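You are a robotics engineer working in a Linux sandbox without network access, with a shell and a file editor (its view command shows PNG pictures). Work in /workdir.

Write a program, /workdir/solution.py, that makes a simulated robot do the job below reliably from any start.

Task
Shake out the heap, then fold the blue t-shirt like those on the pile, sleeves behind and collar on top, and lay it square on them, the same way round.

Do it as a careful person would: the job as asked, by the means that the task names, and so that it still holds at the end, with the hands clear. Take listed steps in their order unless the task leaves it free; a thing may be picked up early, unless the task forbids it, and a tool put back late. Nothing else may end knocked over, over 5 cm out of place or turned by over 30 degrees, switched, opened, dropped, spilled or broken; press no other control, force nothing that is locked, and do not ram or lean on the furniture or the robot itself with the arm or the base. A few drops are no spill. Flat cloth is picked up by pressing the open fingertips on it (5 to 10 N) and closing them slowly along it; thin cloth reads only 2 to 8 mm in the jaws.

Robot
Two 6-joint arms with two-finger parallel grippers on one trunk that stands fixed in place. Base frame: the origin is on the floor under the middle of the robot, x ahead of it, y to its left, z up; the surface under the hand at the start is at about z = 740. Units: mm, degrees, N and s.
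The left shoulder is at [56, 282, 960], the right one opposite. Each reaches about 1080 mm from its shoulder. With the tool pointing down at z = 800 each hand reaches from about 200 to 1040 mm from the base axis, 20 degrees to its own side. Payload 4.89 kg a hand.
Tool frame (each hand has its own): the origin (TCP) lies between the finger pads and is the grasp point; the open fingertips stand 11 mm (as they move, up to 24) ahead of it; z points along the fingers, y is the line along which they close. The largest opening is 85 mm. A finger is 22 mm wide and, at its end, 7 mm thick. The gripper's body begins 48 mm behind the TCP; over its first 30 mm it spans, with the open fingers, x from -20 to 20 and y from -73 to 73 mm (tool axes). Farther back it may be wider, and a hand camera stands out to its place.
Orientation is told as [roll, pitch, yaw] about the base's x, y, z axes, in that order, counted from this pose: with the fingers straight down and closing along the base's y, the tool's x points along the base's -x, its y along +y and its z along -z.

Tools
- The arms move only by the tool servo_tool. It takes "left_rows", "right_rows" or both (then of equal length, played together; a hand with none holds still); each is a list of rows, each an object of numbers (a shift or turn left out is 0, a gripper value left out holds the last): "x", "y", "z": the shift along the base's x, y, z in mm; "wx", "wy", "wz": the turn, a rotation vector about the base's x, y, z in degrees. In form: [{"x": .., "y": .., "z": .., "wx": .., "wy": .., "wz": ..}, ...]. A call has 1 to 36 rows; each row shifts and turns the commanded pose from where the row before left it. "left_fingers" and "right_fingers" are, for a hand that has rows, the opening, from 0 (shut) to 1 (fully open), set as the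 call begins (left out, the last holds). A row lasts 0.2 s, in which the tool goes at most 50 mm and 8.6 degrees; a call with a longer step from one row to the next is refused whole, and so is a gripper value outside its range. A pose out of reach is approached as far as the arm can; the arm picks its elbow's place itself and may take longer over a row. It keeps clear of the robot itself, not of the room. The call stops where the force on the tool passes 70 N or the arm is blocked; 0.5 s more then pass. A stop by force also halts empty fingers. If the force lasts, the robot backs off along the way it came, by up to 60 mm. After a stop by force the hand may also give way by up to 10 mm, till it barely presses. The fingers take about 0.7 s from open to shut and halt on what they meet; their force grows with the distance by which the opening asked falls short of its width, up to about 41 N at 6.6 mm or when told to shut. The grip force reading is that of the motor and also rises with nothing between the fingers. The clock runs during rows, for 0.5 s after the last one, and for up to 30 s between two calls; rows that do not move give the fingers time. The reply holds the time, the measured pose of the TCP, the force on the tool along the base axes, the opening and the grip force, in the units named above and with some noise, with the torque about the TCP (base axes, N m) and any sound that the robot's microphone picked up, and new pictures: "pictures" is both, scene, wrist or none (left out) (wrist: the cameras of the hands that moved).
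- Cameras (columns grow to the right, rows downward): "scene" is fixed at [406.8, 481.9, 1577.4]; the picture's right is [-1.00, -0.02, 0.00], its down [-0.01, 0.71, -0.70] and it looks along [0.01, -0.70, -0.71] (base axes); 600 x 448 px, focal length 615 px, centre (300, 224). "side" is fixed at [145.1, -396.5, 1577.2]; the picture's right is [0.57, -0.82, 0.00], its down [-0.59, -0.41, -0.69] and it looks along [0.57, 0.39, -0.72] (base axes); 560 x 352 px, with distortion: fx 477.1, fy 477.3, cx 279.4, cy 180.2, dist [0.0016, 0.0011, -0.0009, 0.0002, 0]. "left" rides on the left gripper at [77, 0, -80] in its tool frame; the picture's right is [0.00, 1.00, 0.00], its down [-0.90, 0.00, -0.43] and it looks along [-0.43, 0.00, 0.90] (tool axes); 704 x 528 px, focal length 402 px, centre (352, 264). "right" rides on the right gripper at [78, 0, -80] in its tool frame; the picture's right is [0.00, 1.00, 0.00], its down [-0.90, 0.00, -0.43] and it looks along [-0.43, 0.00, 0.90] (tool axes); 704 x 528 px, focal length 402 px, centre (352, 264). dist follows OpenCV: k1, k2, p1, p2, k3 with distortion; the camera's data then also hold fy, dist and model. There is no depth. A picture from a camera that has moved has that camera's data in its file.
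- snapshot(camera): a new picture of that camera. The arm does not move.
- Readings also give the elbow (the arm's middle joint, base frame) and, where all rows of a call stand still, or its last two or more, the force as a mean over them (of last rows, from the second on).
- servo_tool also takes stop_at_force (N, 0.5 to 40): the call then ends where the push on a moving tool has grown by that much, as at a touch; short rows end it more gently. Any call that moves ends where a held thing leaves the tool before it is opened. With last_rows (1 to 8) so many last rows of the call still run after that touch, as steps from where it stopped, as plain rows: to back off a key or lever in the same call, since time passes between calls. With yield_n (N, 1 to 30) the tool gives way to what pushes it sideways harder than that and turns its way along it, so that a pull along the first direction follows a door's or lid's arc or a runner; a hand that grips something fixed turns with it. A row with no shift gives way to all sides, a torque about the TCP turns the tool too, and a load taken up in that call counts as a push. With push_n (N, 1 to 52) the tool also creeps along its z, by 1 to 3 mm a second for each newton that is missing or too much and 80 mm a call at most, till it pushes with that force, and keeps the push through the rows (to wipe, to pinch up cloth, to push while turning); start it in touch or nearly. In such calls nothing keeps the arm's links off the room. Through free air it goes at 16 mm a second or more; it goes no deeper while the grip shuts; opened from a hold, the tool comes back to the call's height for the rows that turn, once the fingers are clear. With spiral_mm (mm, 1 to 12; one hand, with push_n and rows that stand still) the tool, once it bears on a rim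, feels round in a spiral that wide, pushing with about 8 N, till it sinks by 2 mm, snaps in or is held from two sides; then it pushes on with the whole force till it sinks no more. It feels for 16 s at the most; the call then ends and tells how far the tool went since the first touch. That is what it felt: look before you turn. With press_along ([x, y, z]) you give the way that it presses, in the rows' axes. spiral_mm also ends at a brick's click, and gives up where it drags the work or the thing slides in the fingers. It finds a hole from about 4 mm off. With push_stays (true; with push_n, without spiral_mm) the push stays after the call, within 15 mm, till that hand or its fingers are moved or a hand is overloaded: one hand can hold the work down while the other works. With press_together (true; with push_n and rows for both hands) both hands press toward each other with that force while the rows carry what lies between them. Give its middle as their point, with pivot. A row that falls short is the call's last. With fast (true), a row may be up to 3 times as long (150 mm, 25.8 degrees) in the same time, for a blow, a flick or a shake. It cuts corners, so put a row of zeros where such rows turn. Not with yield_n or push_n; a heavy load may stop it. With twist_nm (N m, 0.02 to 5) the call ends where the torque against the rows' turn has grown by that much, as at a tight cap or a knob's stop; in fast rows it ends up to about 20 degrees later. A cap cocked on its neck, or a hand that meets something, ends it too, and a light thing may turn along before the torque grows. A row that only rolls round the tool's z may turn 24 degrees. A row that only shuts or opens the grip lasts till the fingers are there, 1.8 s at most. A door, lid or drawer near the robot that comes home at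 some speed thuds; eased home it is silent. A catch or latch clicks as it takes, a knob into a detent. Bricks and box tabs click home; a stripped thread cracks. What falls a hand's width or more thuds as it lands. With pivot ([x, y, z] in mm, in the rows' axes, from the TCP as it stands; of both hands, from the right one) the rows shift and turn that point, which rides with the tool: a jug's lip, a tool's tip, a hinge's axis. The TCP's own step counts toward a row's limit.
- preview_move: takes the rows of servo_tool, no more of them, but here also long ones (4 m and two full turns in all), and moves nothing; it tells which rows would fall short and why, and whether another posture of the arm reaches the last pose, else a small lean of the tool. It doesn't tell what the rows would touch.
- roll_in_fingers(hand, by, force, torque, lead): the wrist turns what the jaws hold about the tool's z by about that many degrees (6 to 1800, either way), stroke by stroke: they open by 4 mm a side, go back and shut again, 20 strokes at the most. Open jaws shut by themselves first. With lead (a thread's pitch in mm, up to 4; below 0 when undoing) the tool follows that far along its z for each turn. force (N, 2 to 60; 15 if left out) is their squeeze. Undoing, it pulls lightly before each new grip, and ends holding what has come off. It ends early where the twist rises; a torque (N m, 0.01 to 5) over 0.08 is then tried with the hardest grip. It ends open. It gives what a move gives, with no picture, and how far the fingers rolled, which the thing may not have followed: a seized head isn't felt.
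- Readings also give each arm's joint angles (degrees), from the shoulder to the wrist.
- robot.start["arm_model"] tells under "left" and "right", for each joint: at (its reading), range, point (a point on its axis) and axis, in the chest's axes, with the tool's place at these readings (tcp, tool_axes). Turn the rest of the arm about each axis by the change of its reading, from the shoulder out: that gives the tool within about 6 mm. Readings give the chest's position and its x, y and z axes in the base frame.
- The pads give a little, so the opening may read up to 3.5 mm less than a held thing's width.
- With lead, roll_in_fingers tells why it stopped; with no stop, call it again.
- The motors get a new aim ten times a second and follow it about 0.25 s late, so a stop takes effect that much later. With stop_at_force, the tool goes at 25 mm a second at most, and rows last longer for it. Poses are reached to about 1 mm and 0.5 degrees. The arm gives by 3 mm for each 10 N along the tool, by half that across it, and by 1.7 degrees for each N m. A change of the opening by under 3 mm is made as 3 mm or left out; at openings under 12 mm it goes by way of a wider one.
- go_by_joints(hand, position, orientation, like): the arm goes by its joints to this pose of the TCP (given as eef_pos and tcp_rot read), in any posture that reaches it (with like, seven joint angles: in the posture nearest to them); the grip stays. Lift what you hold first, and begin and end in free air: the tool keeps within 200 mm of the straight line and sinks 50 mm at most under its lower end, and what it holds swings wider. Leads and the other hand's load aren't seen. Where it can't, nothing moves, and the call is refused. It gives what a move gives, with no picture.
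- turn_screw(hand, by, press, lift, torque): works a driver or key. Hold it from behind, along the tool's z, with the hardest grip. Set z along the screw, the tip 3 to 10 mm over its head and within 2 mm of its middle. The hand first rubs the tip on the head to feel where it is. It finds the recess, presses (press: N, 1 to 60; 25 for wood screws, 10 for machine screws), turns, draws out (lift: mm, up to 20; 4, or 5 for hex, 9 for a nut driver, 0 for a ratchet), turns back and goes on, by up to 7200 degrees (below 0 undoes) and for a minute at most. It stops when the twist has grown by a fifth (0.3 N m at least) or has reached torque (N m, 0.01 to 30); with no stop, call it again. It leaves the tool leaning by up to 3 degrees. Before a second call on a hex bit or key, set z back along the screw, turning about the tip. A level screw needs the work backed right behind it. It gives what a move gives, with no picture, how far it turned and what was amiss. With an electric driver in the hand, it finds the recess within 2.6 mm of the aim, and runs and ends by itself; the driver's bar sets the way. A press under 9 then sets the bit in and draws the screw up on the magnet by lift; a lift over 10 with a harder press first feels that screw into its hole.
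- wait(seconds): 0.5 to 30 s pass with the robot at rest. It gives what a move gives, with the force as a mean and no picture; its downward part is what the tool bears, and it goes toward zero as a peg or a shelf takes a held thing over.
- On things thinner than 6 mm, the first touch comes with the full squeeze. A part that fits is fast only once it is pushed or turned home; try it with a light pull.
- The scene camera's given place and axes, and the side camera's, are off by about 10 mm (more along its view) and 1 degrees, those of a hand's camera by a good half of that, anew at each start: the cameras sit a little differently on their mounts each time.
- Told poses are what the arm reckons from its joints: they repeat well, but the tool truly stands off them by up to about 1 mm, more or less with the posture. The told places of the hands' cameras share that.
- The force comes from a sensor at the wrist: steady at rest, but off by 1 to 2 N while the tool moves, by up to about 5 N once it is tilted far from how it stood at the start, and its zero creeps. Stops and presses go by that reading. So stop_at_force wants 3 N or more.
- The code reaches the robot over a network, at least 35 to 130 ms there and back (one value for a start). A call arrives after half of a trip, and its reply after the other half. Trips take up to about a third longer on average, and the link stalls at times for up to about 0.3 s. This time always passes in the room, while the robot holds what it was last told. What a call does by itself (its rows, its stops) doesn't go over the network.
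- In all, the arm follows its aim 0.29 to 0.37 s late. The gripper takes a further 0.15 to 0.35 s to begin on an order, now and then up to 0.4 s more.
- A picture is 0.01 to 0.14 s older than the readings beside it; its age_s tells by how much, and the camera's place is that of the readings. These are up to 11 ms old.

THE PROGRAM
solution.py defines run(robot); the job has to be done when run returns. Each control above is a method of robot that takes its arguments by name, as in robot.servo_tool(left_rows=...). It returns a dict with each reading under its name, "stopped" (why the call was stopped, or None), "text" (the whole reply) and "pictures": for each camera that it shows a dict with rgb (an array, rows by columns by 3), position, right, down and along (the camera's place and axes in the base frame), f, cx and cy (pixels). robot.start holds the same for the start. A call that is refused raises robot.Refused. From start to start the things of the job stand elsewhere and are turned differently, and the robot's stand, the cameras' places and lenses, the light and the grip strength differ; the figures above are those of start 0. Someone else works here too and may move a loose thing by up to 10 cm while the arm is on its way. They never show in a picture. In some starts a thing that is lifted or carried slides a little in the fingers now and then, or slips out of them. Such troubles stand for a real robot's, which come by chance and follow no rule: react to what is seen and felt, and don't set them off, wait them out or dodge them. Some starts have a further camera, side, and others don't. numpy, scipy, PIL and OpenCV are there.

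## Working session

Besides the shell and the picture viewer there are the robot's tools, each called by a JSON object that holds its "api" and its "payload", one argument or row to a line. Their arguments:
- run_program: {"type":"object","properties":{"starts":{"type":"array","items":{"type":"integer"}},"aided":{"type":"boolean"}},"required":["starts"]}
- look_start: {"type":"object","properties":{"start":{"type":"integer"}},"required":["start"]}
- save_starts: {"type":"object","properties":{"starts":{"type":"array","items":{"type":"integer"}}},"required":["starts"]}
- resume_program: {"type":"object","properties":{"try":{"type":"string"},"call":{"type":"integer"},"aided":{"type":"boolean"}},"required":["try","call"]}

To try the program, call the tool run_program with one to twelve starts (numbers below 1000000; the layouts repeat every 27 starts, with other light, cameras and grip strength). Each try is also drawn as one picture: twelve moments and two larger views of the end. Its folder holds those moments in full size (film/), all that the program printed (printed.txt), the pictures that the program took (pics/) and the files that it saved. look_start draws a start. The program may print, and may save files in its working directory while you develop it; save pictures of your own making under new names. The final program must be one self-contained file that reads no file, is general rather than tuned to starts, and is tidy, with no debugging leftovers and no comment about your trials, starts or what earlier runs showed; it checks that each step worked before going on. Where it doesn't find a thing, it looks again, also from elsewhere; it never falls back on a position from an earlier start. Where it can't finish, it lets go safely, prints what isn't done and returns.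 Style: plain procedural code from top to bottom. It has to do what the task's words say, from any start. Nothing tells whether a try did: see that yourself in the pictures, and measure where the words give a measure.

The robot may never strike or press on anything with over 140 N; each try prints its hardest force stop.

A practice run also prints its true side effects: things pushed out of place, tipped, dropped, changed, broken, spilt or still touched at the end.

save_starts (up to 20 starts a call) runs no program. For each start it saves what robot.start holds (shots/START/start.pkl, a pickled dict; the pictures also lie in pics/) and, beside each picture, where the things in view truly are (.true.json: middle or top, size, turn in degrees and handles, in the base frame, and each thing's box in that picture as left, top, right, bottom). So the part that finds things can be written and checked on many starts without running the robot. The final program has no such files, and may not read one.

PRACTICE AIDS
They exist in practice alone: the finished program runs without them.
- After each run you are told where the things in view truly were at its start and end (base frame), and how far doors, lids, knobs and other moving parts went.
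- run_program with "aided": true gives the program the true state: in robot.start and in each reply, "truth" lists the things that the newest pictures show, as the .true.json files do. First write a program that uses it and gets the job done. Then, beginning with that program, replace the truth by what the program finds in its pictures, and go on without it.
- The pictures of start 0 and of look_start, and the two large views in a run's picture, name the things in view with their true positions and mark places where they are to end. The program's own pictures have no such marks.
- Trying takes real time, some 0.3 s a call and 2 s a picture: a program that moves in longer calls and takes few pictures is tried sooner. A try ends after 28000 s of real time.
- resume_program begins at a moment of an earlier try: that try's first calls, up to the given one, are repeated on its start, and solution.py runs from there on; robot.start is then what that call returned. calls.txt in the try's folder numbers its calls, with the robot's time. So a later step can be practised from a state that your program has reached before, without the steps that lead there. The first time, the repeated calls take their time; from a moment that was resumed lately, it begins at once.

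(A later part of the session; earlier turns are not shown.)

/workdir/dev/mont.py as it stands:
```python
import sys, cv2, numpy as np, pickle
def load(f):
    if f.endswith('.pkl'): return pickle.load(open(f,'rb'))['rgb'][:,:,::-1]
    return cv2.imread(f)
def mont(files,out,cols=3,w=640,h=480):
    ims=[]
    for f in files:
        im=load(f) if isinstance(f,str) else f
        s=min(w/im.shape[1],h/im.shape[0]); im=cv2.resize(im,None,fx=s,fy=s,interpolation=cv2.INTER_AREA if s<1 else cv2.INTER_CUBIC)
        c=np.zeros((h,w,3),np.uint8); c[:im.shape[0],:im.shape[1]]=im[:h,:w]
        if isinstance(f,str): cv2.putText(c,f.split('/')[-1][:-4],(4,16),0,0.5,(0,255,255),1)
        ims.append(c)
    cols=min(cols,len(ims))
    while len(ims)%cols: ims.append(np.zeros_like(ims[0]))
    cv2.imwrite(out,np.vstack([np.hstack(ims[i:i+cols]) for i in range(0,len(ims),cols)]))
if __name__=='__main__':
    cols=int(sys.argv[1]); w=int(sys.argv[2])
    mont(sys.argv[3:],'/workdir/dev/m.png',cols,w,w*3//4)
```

```bash
cd /workdir/dev; for s in 76 56 71 31 45 62 80 61; do echo == $s; grep -E "^(BOX|OVERHANG|PRINT|PINCH)" ../runs/042_start$s/log.txt | cut -c1-190; done; python3 fin2.py '042_start*'
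```

```text
== 76
BOX fold_and_stack/find_things/find_pile foot [237.8, 548.6] mid [411.9, 549.1] axis 0.2 w 270 l 348
PINCH fold_and_stack/lift_by_tip {'right': ([415.0, -126.0], -47, 0)}
PINCH fold_and_stack/lay_face_up {'right': ([646.0, -109.0], -42, 0)}
PINCH fold_and_stack/lay_face_down {'left': ([778.0, 248.0], -83, 0)}
PINCH fold_and_stack/fold_far_side {'left': ([645.0, 266.0], -90, 0), 'right': ([768.0, -209.0], -90, 0)}
BOX fold_and_stack/fold_hem foot [445.8, 303.3] mid [438.3, -35.9] axis -91.3 w 258 l 679
OVERHANG fold_and_stack/fold_hem/check_folded 5.7 left 6 right 3 near 4 far 0
PINCH fold_and_stack/fold_hem {'left': ([344.0, 294.0], -1, 10), 'right': ([545.0, 286.0], -1, 0)}
BOX fold_and_stack/stack/find_package foot [445.0, -30.9] mid [437.0, -197.7] axis -92.7 w 261 l 334
OVERHANG fold_and_stack/stack/find_package/check_folded 10.4 left 6 right 6 near 10 far 0
BOX fold_and_stack/stack/find_pile foot [237.9, 548.5] mid [412.0, 549.1] axis 0.2 w 270 l 348
BOX fold_and_stack/stack/draw_pile/find_pile foot [475.6, 147.3] mid [650.1, 148.3] axis 0.3 w 268 l 349
BOX fold_and_stack/stack/lay_package/find_package foot [445.0, -30.8] mid [436.8, -197.6] axis -92.8 w 261 l 334
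OVERHANG fold_and_stack/stack/lay_package/find_package/check_folded 10.4 left 6 right 6 near 10 far 0
PINCH fold_and_stack/stack/lay_package/hang_package {'left': ([355.0, -34.0], -3, 6), 'right': ([534.0, -43.0], -3, 6)}
BOX fold_and_stack/stack/square_up/find_pile foot [470.7, 146.8] mid [648.1, 149.8] axis 1.0 w 264 l 355
OVERHANG fold_and_stack/stack/square_up 8.8 left 9 right 0 near 6 far 2
BOX tidy_up/push_pile_home/find_pile foot [357.0, 549.9] mid [531.6, 555.2] axis 1.7 w 277 l 349
BOX tidy_up/push_pile_home/find_pile foot [228.3, 543.1] mid [404.7, 547.5] axis 1.4 w 274 l 353
== 56
BOX fold_and_stack/find_things/find_pile foot [535.7, 369.7] mid [706.2, 337.1] axis -10.8 w 269 l 347
PINCH fold_and_stack/lift_by_tip {'right': ([624.0, -373.0], -23, 0)}
PINCH fold_and_stack/lay_face_up {'right': ([723.0, -311.0], -41, 0)}
PINCH fold_and_stack/lay_face_down {'left': ([863.0, 54.0], -87, 0)}
PINCH fold_and_stack/fold_far_side {'left': ([783.0, 62.0], -91, 0), 'right': ([923.0, -417.0], -91, 0)}
BOX fold_and_stack/fold_hem foot [599.9, 96.1] mid [590.9, -240.6] axis -91.5 w 256 l 674
OVERHANG fold_and_stack/fold_hem/check_folded 9.5 left 6 right 10 near 3 far 0
PINCH fold_and_stack/fold_hem {'left': ([500.0, 84.0], -2, 0), 'right': ([699.0, 82.0], -2, 0)}
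BOX fold_and_stack/stack/find_package foot [588.4, -246.0] mid [584.9, -417.8] axis -91.2 w 254 l 344
OVERHANG fold_and_stack/stack/find_package/check_folded 6.2 left 6 right 4 near 4 far 0
BOX fold_and_stack/stack/find_pile foot [536.3, 370.0] mid [707.4, 337.3] axis -10.8 w 270 l 348
BOX fold_and_stack/stack/draw_pile/find_pile foot [537.3, 67.1] mid [707.7, 34.5] axis -10.8 w 270 l 347
BOX fold_and_stack/stack/lay_package/find_package foot [588.5, -246.0] mid [584.8, -417.8] axis -91.2 w 254 l 344
OVERHANG fold_and_stack/stack/lay_package/find_package/check_folded 6.4 left 6 right 3 near 4 far 0
PINCH fold_and_stack/stack/lay_package/hang_package {'left': ([498.0, -252.0], -1, 6), 'right': ([678.0, -256.0], -1, 6)}
BOX fold_and_stack/stack/square_up/find_pile foot [538.7, 65.4] mid [710.3, 32.2] axis -11.0 w 270 l 350
OVERHANG fold_and_stack/stack/square_up 4.4 left 4 right 4 near 1 far 4
BOX tidy_up/push_pile_home/find_pile foot [550.5, 369.0] mid [723.3, 340.1] axis -9.5 w 277 l 351
== 71
BOX fold_and_stack/find_things/find_pile foot [462.2, 809.3] mid [636.6, 836.0] axis 8.7 w 272 l 353
PINCH fold_and_stack/lift_by_tip {'right': ([460.0, 145.0], -10, 0)}
PINCH fold_and_stack/lay_face_up {'right': ([683.0, 122.0], -55, 0)}
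PINCH fold_and_stack/lay_face_down {'left': ([839.0, 560.0], -86, 0)}
PINCH fold_and_stack/fold_far_side {'left': ([798.0, 481.0], -90, 0), 'right': ([911.0, -15.0], -100, 16)}
BOX fold_and_stack/fold_hem foot [573.0, 525.7] mid [564.8, 181.1] axis -91.4 w 256 l 689
OVERHANG fold_and_stack/fold_hem/check_folded 12.8 left 3 right 13 near 12 far 0
PINCH fold_and_stack/fold_hem {'left': ([672.0, 503.0], -1, 0), 'right': ([473.0, 524.0], 59, 38)}
PRINT Trying again: a pinch caught too little cloth
BOX fold_and_stack/fold_hem foot [575.0, 545.9] mid [571.3, 198.9] axis -90.6 w 257 l 694
OVERHANG fold_and_stack/fold_hem/check_folded 14.1 left 3 right 14 near 12 far 0
PINCH fold_and_stack/fold_hem {'left': ([574.0, 532.0], -1, 0)}
BOX fold_and_stack/stack/find_package foot [572.3, 215.6] mid [566.5, 39.4] axis -91.9 w 254 l 353
OVERHANG fold_and_stack/stack/find_package/check_folded 3.4 left 3 right 3 near 3 far -0
BOX fold_and_stack/stack/find_pile foot [462.6, 810.0] mid [636.8, 836.5] axis 8.7 w 272 l 352
BOX fold_and_stack/stack/draw_pile/find_pile foot [389.3, 391.4] mid [563.1, 418.5] axis 8.9 w 271 l 352
BOX fold_and_stack/stack/lay_package/find_package foot [572.9, 215.6] mid [566.8, 38.8] axis -92.0 w 254 l 354
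OVERHANG fold_and_stack/stack/lay_package/find_package/check_folded 4.0 left 3 right 4 near 3 far 0
PINCH fold_and_stack/stack/lay_package/hang_package {'left': ([483.0, 211.0], -2, 6), 'right': ([663.0, 205.0], -2, 6)}
BOX fold_and_stack/stack/square_up/find_pile foot [378.4, 386.9] mid [556.2, 427.8] axis 13.0 w 288 l 365
BOX fold_and_stack/stack/square_up/find_pile foot [377.0, 389.5] mid [557.1, 423.7] axis 10.8 w 283 l 367
BOX fold_and_stack/stack/square_up/find_pile foot [377.1, 389.2] mid [557.1, 423.6] axis 10.8 w 283 l 367
BOX fold_and_stack/stack/square_up/find_pile foot [377.3, 389.3] mid [557.3, 423.8] axis 10.9 w 283 l 366
OVERHANG fold_and_stack/stack/square_up 27.2 left 27 right 4 near 19 far 5
BOX tidy_up/push_pile_home/find_pile foot [423.4, 805.3] mid [601.0, 846.6] axis 13.1 w 289 l 365
BOX tidy_up/push_pile_home/find_pile foot [448.2, 821.4] mid [626.5, 858.4] axis 11.7 w 290 l 364
== 31
BOX fold_and_stack/find_things/find_pile foot [614.0, 663.9] mid [789.4, 655.1] axis -2.9 w 271 l 351
PINCH fold_and_stack/lift_by_tip {'right': ([720.0, -58.0], -34, 0)}
PINCH fold_and_stack/lay_face_up {'right': ([821.0, -5.0], -42, 0)}
PINCH fold_and_stack/lay_face_down {'left': ([956.0, 354.0], -87, 0)}
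PINCH fold_and_stack/fold_far_side {'left': ([970.0, 177.0], -75, 18), 'right': ([975.0, -211.0], -105, 18)}
BOX fold_and_stack/fold_hem foot [676.0, 303.3] mid [656.8, -32.1] axis -93.3 w 269 l 672
OVERHANG fold_and_stack/fold_hem/check_folded 19.0 left 12 right 10 near 19 far 0
PINCH fold_and_stack/fold_hem {'left': ([771.0, 269.0], -3, 0), 'right': ([578.0, 309.0], -3, 0)}
BOX fold_and_stack/stack/find_package foot [695.2, -35.0] mid [660.4, -203.6] axis -101.6 w 282 l 344
OVERHANG fold_and_stack/stack/find_package/check_folded 8.1 left 7 right 8 near 7 far 0
BOX fold_and_stack/stack/find_pile foot [614.3, 663.3] mid [789.5, 654.6] axis -2.8 w 270 l 351
BOX fold_and_stack/stack/draw_pile/find_pile foot [530.4, 181.7] mid [705.6, 171.6] axis -3.3 w 271 l 351
BOX fold_and_stack/stack/lay_package/find_package foot [694.9, -35.1] mid [660.3, -204.5] axis -101.6 w 282 l 346
OVERHANG fold_and_stack/stack/lay_package/find_package/check_folded 7.9 left 7 right 8 near 7 far 0
PINCH fold_and_stack/stack/lay_package/hang_package {'left': ([605.0, -25.0], -12, 6), 'right': ([782.0, -61.0], -12, 6)}
PRINT Trying again: a pinch caught too little cloth
BOX fold_and_stack/stack/lay_package/find_package foot [698.5, -30.8] mid [657.8, -198.5] axis -103.7 w 285 l 345
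OVERHANG fold_and_stack/stack/lay_package/find_package/check_folded 6.3 left 4 right 2 near 6 far -0
PINCH fold_and_stack/stack/lay_package/hang_package {'left': ([609.0, -17.0], -14, 6), 'right': ([784.0, -60.0], -14, 6)}
BOX fold_and_stack/stack/square_up/find_pile foot [534.1, 185.7] mid [717.9, 165.4] axis -6.3 w 298 l 370
BOX fold_and_stack/stack/square_up/find_pile foot [534.1, 186.2] mid [718.0, 167.0] axis -6.0 w 294 l 370
BOX fold_and_stack/stack/square_up/find_pile foot [534.1, 186.7] mid [718.0, 167.4] axis -6.0 w 295 l 370
BOX fold_and_stack/stack/square_up/find_pile foot [534.0, 187.0] mid [718.0, 167.4] axis -6.1 w 295 l 370
OVERHANG fold_and_stack/stack/square_up 31.0 left 13 right 31 near 0 far 19
PRINT An attempt failed: the shirt does not lie square on the pile
PRINT Not done: the shirt does not lie folded and square on the pile
BOX tidy_up/push_pile_home/find_pile foot [616.0, 673.1] mid [800.2, 657.8] axis -4.7 w 299 l 370
== 45
BOX fold_and_stack/find_things/find_pile foot [612.1, 522.9] mid [787.3, 509.8] axis -4.3 w 271 l 351
PINCH fold_and_stack/lift_by_tip {'right': ([664.0, -151.0], -51, 0)}
PINCH fold_and_stack/lay_face_up {'right': ([879.0, -157.0], -44, 0)}
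PINCH fold_and_stack/lay_face_down {'left': ([927.0, 210.0], -87, 0)}
PINCH fold_and_stack/fold_far_side {'left': ([915.0, 218.0], -90, 0), 'right': ([1045.0, -269.0], 55, 38)}
BOX fold_and_stack/fold_hem foot [726.5, 255.6] mid [707.2, -86.3] axis -93.2 w 251 l 685
OVERHANG fold_and_stack/fold_hem/check_folded 10.8 left 7 right 11 near 6 far 0
PINCH fold_and_stack/fold_hem {'left': ([626.0, 250.0], -3, 0), 'right': ([826.0, 236.0], 17, 32)}
PRINT Trying again: a pinch caught too little cloth
BOX fold_and_stack/fold_hem foot [725.7, 266.7] mid [712.6, -73.6] axis -92.2 w 254 l 681
OVERHANG fold_and_stack/fold_hem/check_folded 8.6 left 7 right 9 near 7 far 0
PINCH fold_and_stack/fold_hem {'left': ([626.0, 250.0], -2, 0), 'right': ([825.0, 250.0], 18, 36)}
PRINT Trying again: a pinch caught too little cloth
BOX fold_and_stack/fold_hem foot [724.0, 278.5] mid [712.4, -61.5] axis -91.9 w 255 l 680
OVERHANG fold_and_stack/fold_hem/check_folded 7.9 left 5 right 8 near 6 far 0
PINCH fold_and_stack/fold_hem {'left': ([625.0, 263.0], -2, 0), 'right': ([824.0, 260.0], 23, 38)}
PRINT An attempt failed: a pinch caught too little cloth
PRINT Not done: the shirt does not lie folded and square on the pile
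== 62
BOX fold_and_stack/find_things/find_pile foot [545.5, 792.2] mid [722.8, 778.9] axis -4.3 w 223 l 356
PINCH fold_and_stack/lift_by_tip {'right': ([592.0, 180.0], -39, 0)}
PINCH fold_and_stack/lay_face_up {'right': ([794.0, 97.0], -51, 0)}
PINCH fold_and_stack/lay_face_down {'left': ([903.0, 514.0], -86, 0)}
PINCH fold_and_stack/fold_far_side {'left': ([793.0, 445.0], -88, 0), 'right': ([924.0, -45.0], -98, 18)}
BOX fold_and_stack/fold_hem foot [572.2, 487.5] mid [579.7, 142.5] axis -88.8 w 212 l 690
OVERHANG fold_and_stack/fold_hem/check_folded 13.2 left 6 right 13 near 3 far -0
PINCH fold_and_stack/fold_hem {'left': ([667.0, 462.0], 1, 0), 'right': ([473.0, 468.0], 21, 30)}
BOX fold_and_stack/stack/find_package foot [581.1, 142.0] mid [579.1, -25.4] axis -90.7 w 228 l 335
OVERHANG fold_and_stack/stack/find_package/check_folded 10.8 left 5 right 3 near 11 far 0
BOX fold_and_stack/stack/find_pile foot [545.3, 792.0] mid [723.3, 778.7] axis -4.3 w 224 l 357
BOX fold_and_stack/stack/draw_pile/find_pile foot [474.7, 372.7] mid [647.8, 349.1] axis -7.8 w 268 l 349
BOX fold_and_stack/stack/lay_package/find_package foot [581.3, 144.0] mid [579.0, -24.4] axis -90.8 w 227 l 337
PRINT An attempt failed: a fold came out 227 by 337 mm
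PRINT Not done: the shirt does not lie folded and square on the pile
BOX tidy_up/push_pile_home/find_pile foot [549.2, 784.3] mid [720.1, 775.8] axis -2.8 w 230 l 342
== 80
BOX fold_and_stack/find_things/find_pile foot [385.4, 946.7] mid [561.6, 945.0] axis -0.6 w 272 l 352
PINCH fold_and_stack/lift_by_tip {'right': ([491.0, 286.0], -34, 0)}
PINCH fold_and_stack/lay_face_up {'right': ([743.0, 157.0], -58, 0)}
PINCH fold_and_stack/lay_face_down {'left': ([832.0, 612.0], -88, 0)}
PINCH fold_and_stack/fold_far_side {'left': ([807.0, 538.0], -90, 0), 'right': ([931.0, 48.0], -110, 30)}
PRINT Trying again: the cloth has been moved
PINCH fold_and_stack/fold_far_side {'left': ([807.0, 538.0], -90, 0), 'right': ([931.0, 49.0], -110, 30)}
PRINT Trying again: the cloth has been moved
PINCH fold_and_stack/fold_far_side {'left': ([806.0, 539.0], -90, 0), 'right': ([931.0, 50.0], -110, 30)}
PRINT An attempt failed: the cloth has been moved
PRINT Not done: the shirt does not lie folded and square on the pile
== 61
BOX fold_and_stack/find_things/find_pile foot [406.8, 1013.8] mid [581.1, 999.3] axis -4.7 w 271 l 350
PINCH fold_and_stack/lift_by_tip {'right': ([464.0, 362.0], -45, 0)}
PINCH fold_and_stack/lay_face_up {'right': ([767.0, 225.0], -88, 20)}
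PINCH fold_and_stack/lay_face_down {'left': ([838.0, 708.0], -86, 0)}
PINCH fold_and_stack/fold_far_side {'left': ([772.0, 611.0], -90, 0), 'right': ([881.0, 129.0], -105, 30)}
PRINT Trying again: the cloth has been moved
PINCH fold_and_stack/fold_far_side {'left': ([772.0, 611.0], -90, 0), 'right': ([880.0, 130.0], -105, 30)}
PRINT Trying again: the cloth has been moved
PINCH fold_and_stack/fold_far_side {'left': ([773.0, 610.0], -90, 0), 'right': ([881.0, 129.0], -105, 30)}
PRINT An attempt failed: the cloth has been moved
PRINT Not done: the shirt does not lie folded and square on the pile
```

View /workdir/dev/m.png

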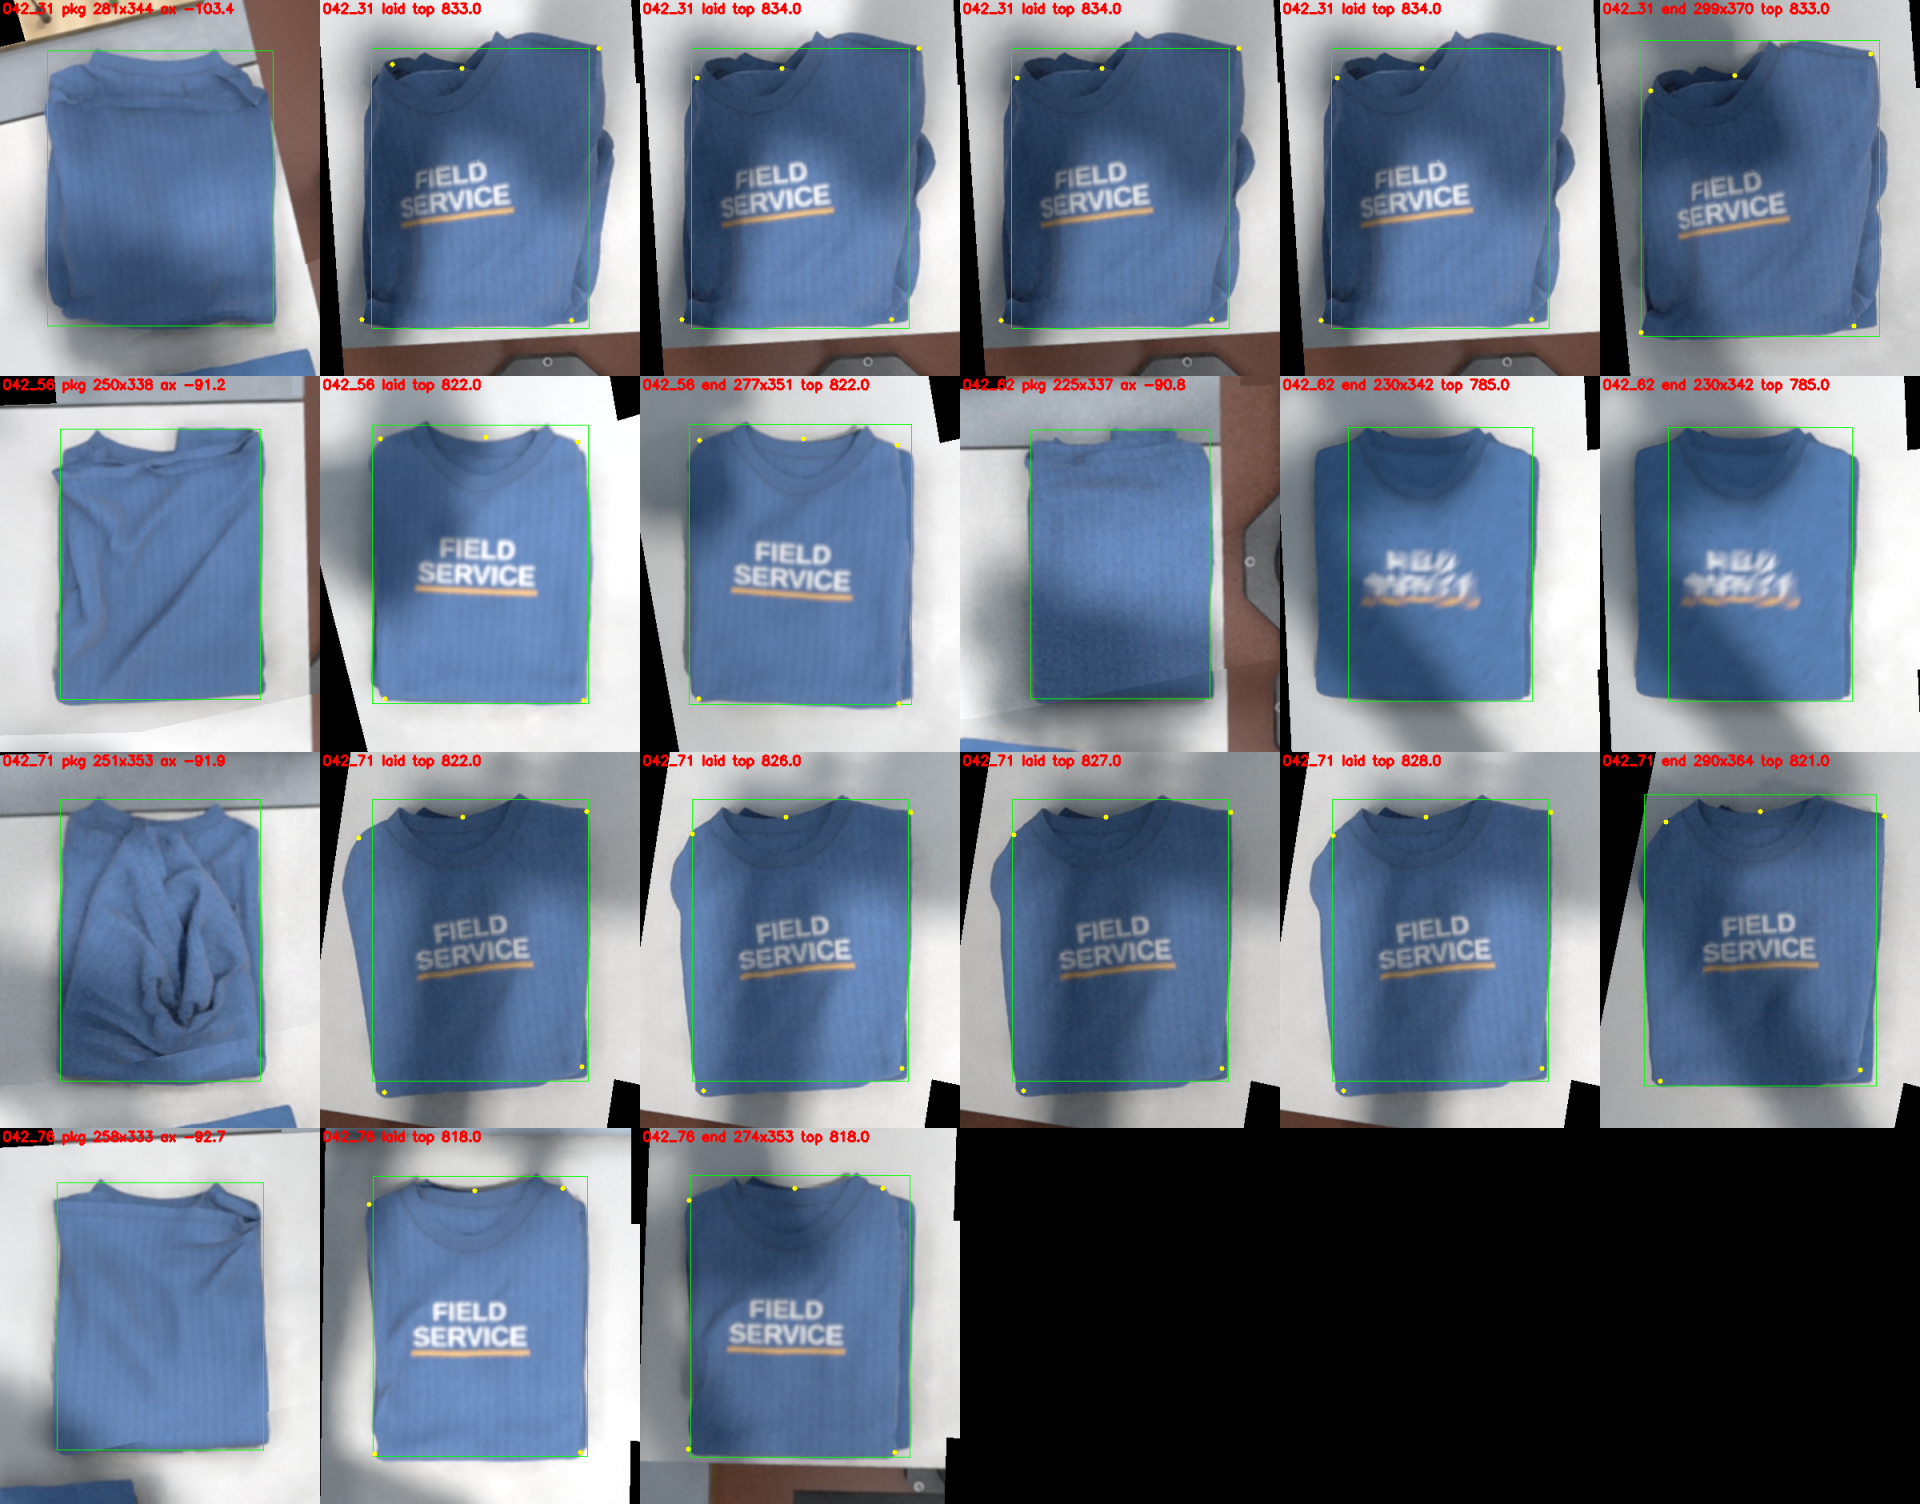

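```bash
cd /workdir/dev; python3 - <<'EOF'
import cv2,glob
from mont import mont
F=[]
for r,ks in (('31',[2,3,4,5,6]),('62',[0,7]),('45',[4,5,6]),('71',[4,5,6,7]),('80',[4]),('61',[4])):
    F+=['/workdir/runs/042_start%s/top_%02d.png'%(r,k) for k in ks]
mont([cv2.imread(f) for f in F],'m.png',4,480,308)
EOF
for s in 45 71 62 31 56 76; do echo == $s; grep -A2 -E "^#.*pinch/shift" ../runs/042_start$s/log.txt | grep -v "^--" | cut -c1-120 | awk '/^#/{w=$2} /left|right/{print w,$0}' | grep -E "fold_hem|hang_package|far_side" | sed 's/fold_and_stack\///' | cut -c1-150; done
```

```text
== 45
fold_far_side/pinch/pinch/shift      left [915.1, 217.0, 768.3] [-0.2, 0.1, -90.1] F [-0.2, -0.3, 1.0] w 4.0 23.7 [4.6, 67.7, 0.0, 38.6, 106.1, 90.0, 
fold_far_side/pinch/pinch/shift      right [1044.6, -268.9, 769.4] [-6.0, -31.5, 58.2] F [-1.0, -0.7, -0.1] w 3.2 23.8 [-4.9, 79.0, 0.0, 26.1, 126.3, 
fold_hem/pinch/pinch/shift      left [626.7, 250.0, 769.6] [-3.4, -2.2, -3.3] F [0.3, -0.4, 2.1] w 6.4 9.0 [2.1, 32.3, 0.0, 110.5, 144.9, 86.5, -1.
fold_hem/pinch/pinch/shift      right [826.8, 235.3, 770.4] [11.4, -26.5, 11.1] F [-1.4, -0.3, 4.5] w 2.4 23.9 [32.6, 79.3, 0.0, 26.1, 134.0, 88.6,
fold_hem/pinch/pinch/shift      left [625.8, 250.1, 769.4] [-5.6, -4.6, -2.1] F [0.6, 0.5, 2.8] w 6.0 17.9 [1.2, 31.8, 0.0, 112.8, 149.1, 84.3, -0.
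fold_hem/pinch/pinch/shift      right [825.2, 249.8, 770.7] [15.8, -28.5, 9.6] F [-1.7, -1.0, 4.6] w 2.0 23.7 [32.7, 79.7, 0.0, 27.3, 139.0, 86.0, 
fold_hem/pinch/pinch/shift      left [625.7, 263.0, 768.3] [-3.8, -2.4, -2.0] F [0.2, 0.2, 2.7] w 6.8 11.9 [0.7, 31.9, 0.0, 111.6, 145.9, 86.1, -1.
fold_hem/pinch/pinch/shift      right [825.5, 259.6, 769.2] [16.9, -30.7, 13.3] F [-0.9, 0.1, 4.6] w 2.0 23.8 [32.5, 80.6, 0.0, 26.8, 141.5, 83.4, 
== 71
fold_far_side/pinch/pinch/shift      left [798.6, 481.0, 769.0] [-0.1, 0.1, -89.7] F [-0.4, -1.3, 0.8] w 3.6 11.6 [-15.1, 47.8, 0.0, 78.8, 126.6, 90.1
fold_far_side/pinch/pinch/shift      right [911.2, -15.9, 769.4] [-0.2, 16.1, -100.0] F [0.2, -0.8, 0.3] w 3.2 33.8 [13.4, 75.6, 0.0, 25.4, 107.4, 75.
fold_hem/pinch/pinch/shift      left [672.6, 503.3, 769.6] [-0.1, 0.0, -1.5] F [-0.2, -0.8, 1.4] w 4.4 34.0 [-20.3, 35.3, 0.0, 103.5, 138.8, 89.9, 
fold_hem/pinch/pinch/shift      right [474.2, 524.5, 769.5] [9.3, -34.6, 53.2] F [1.8, -2.5, 4.7] w 2.4 34.0 [57.2, 82.5, 0.0, 23.4, 140.9, 83.0, 3
fold_hem/pinch/pinch/shift      left [575.2, 531.6, 769.3] [0.0, -0.3, -0.9] F [-0.3, 0.1, 1.2] w 3.2 13.1 [-27.0, 27.0, 0.0, 119.6, 146.9, 89.8, -
fold_hem/pinch/pinch/shift      right [419.6, -499.4, 1280.5] [0.3, 0.2, -45.3] F [0.3, 0.0, -0.3] w 85.2 0.0 [-34.0, -16.0, 0.0, 82.8, 66.6, 89.6,
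stack/lay_package/hang_package/pinch/pinch/shift      left [483.4, 211.3, 774.2] [-6.3, -4.1, -1.9] F [0.5, -1.7, 3.1] w 7.6 31.4 [6.6, 20.8, 0.0, 132
stack/lay_package/hang_package/pinch/pinch/shift      right [663.3, 205.1, 771.6] [-6.2, 4.6, -2.0] F [-0.8, 1.1, 4.1] w 4.0 33.0 [37.6, 72.4, 0.0, 26
== 62
fold_far_side/pinch/pinch/shift      left [793.5, 444.0, 767.2] [-0.1, -0.2, -88.5] F [-0.2, 0.1, 0.2] w 4.0 28.9 [-12.5, 47.1, 0.0, 80.6, 127.6, 89.8
fold_far_side/pinch/pinch/shift      right [924.5, -44.4, 768.8] [0.0, 18.0, -97.9] F [0.1, 0.6, -0.6] w 3.6 29.3 [10.9, 75.8, 0.0, 25.4, 107.2, 73.0,
fold_hem/pinch/pinch/shift      left [666.7, 461.3, 767.1] [-0.4, 0.2, 1.4] F [-1.1, -0.4, 2.7] w 4.0 28.7 [-16.8, 34.7, 0.0, 105.2, 139.7, 89.7, -
fold_hem/pinch/pinch/shift      right [473.2, 469.1, 769.4] [2.8, -26.4, 20.0] F [0.6, -0.2, 4.3] w 3.6 10.4 [60.8, 78.6, 0.0, 25.6, 126.5, 104.7, 
== 31
fold_far_side/pinch/pinch/shift      left [969.3, 177.1, 770.0] [-0.1, -18.2, -75.0] F [-0.2, 0.3, -0.7] w 2.9 30.4 [2.3, 75.8, 0.0, 25.1, 106.3, 72.7
fold_far_side/pinch/pinch/shift      right [975.1, -211.1, 769.7] [0.2, 18.0, -105.0] F [0.7, 0.9, 0.3] w 3.5 7.7 [0.2, 75.4, 0.0, 25.8, 106.2, 72.7, 
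fold_hem/pinch/pinch/shift      left [772.3, 268.8, 768.3] [-3.4, 4.1, -3.8] F [0.0, 0.8, 2.8] w 4.5 30.7 [0.3, 47.6, 0.0, 78.2, 121.6, 86.8, -3.6]
fold_hem/pinch/pinch/shift      right [578.5, 308.7, 767.0] [0.5, -3.3, -3.5] F [1.3, -1.1, 2.5] w 3.5 30.6 [46.6, 69.4, 0.0, 36.2, 108.1, 92.2, 50
stack/lay_package/hang_package/pinch/pinch/shift      left [606.2, -25.3, 768.1] [-5.8, -3.5, -11.8] F [0.7, 0.1, 2.1] w 4.5 30.5 [26.6, 42.5, 0.0, 91
stack/lay_package/hang_package/pinch/pinch/shift      right [781.5, -60.5, 775.3] [-6.5, 4.6, -11.3] F [0.8, -0.7, 4.3] w 2.4 28.2 [17.9, 59.4, 0.0, 5
stack/lay_package/hang_package/pinch/pinch/shift      left [610.0, -17.4, 767.7] [-5.9, -3.6, -13.4] F [1.0, -0.9, 2.6] w 4.8 30.1 [25.7, 42.3, 0.0, 9
stack/lay_package/hang_package/pinch/pinch/shift      right [784.9, -59.8, 773.2] [-6.3, 4.6, -13.7] F [0.8, -0.1, 4.0] w 4.0 30.7 [17.8, 60.0, 0.0, 5
== 56
fold_far_side/pinch/pinch/shift      left [782.8, 61.9, 769.6] [-0.3, 0.3, -90.6] F [0.1, 0.2, -0.1] w 6.0 3.2 [16.9, 55.9, 0.0, 62.3, 117.9, 90.2, -7
fold_far_side/pinch/pinch/shift      right [922.8, -417.3, 768.1] [-0.2, 0.1, -90.9] F [-0.1, -0.8, -0.1] w 3.2 27.7 [-8.8, 64.6, 0.0, 45.0, 109.4, 90
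fold_hem/pinch/pinch/shift      left [500.5, 83.3, 769.1] [-0.3, -0.1, -1.3] F [0.2, -0.3, 1.1] w 6.8 10.5 [23.3, 29.5, 0.0, 115.0, 144.8, 89.7, 21
fold_hem/pinch/pinch/shift      right [699.8, 81.6, 768.6] [0.2, -0.3, -1.6] F [-0.6, -0.6, 3.5] w 4.0 27.9 [28.6, 56.5, 0.0, 61.5, 118.3, 90.0, 30
stack/lay_package/hang_package/pinch/pinch/shift      left [498.8, -253.3, 773.8] [-10.6, -4.5, -0.9] F [-0.7, -1.1, 5.1] w 6.4 28.1 [46.0, 51.2, 0.0,
stack/lay_package/hang_package/pinch/pinch/shift      right [678.7, -255.6, 772.8] [-3.0, 5.6, -1.0] F [0.2, -0.1, 2.3] w 8.0 8.0 [3.8, 38.9, 0.0, 94.
== 76
fold_far_side/pinch/pinch/shift      left [645.5, 265.6, 768.7] [-0.1, 0.5, -90.1] F [-0.4, -0.4, -0.6] w 4.0 32.1 [2.2, 34.3, 0.0, 105.7, 139.9, 90.4
fold_far_side/pinch/pinch/shift      right [768.2, -208.9, 768.3] [-0.1, -0.3, -90.0] F [0.1, 0.5, 0.4] w 3.2 31.5 [6.2, 47.7, 0.0, 79.3, 126.8, 90.3,
fold_hem/pinch/pinch/shift      left [343.8, 293.9, 771.0] [5.1, 7.1, -0.9] F [-0.1, -0.7, 0.3] w 4.0 32.4 [2.5, 8.2, 0.0, 147.7, 148.7, 94.9, 1.7]
fold_hem/pinch/pinch/shift      right [544.8, 286.4, 768.8] [0.4, 1.9, -1.3] F [0.2, 0.7, 3.1] w 4.0 32.3 [46.1, 63.8, 0.0, 46.4, 109.2, 88.3, 47.3
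stack/lay_package/hang_package/pinch/pinch/shift      left [355.1, -34.3, 773.3] [-6.4, -3.4, -2.6] F [1.0, -0.8, 4.2] w 7.2 30.9 [41.3, 27.1, 0.0, 12
stack/lay_package/hang_package/pinch/pinch/shift      right [535.3, -42.7, 775.5] [-5.9, 4.1, -2.8] F [1.5, 0.4, 3.9] w 9.6 29.1 [26.9, 35.6, 0.0, 99.
```

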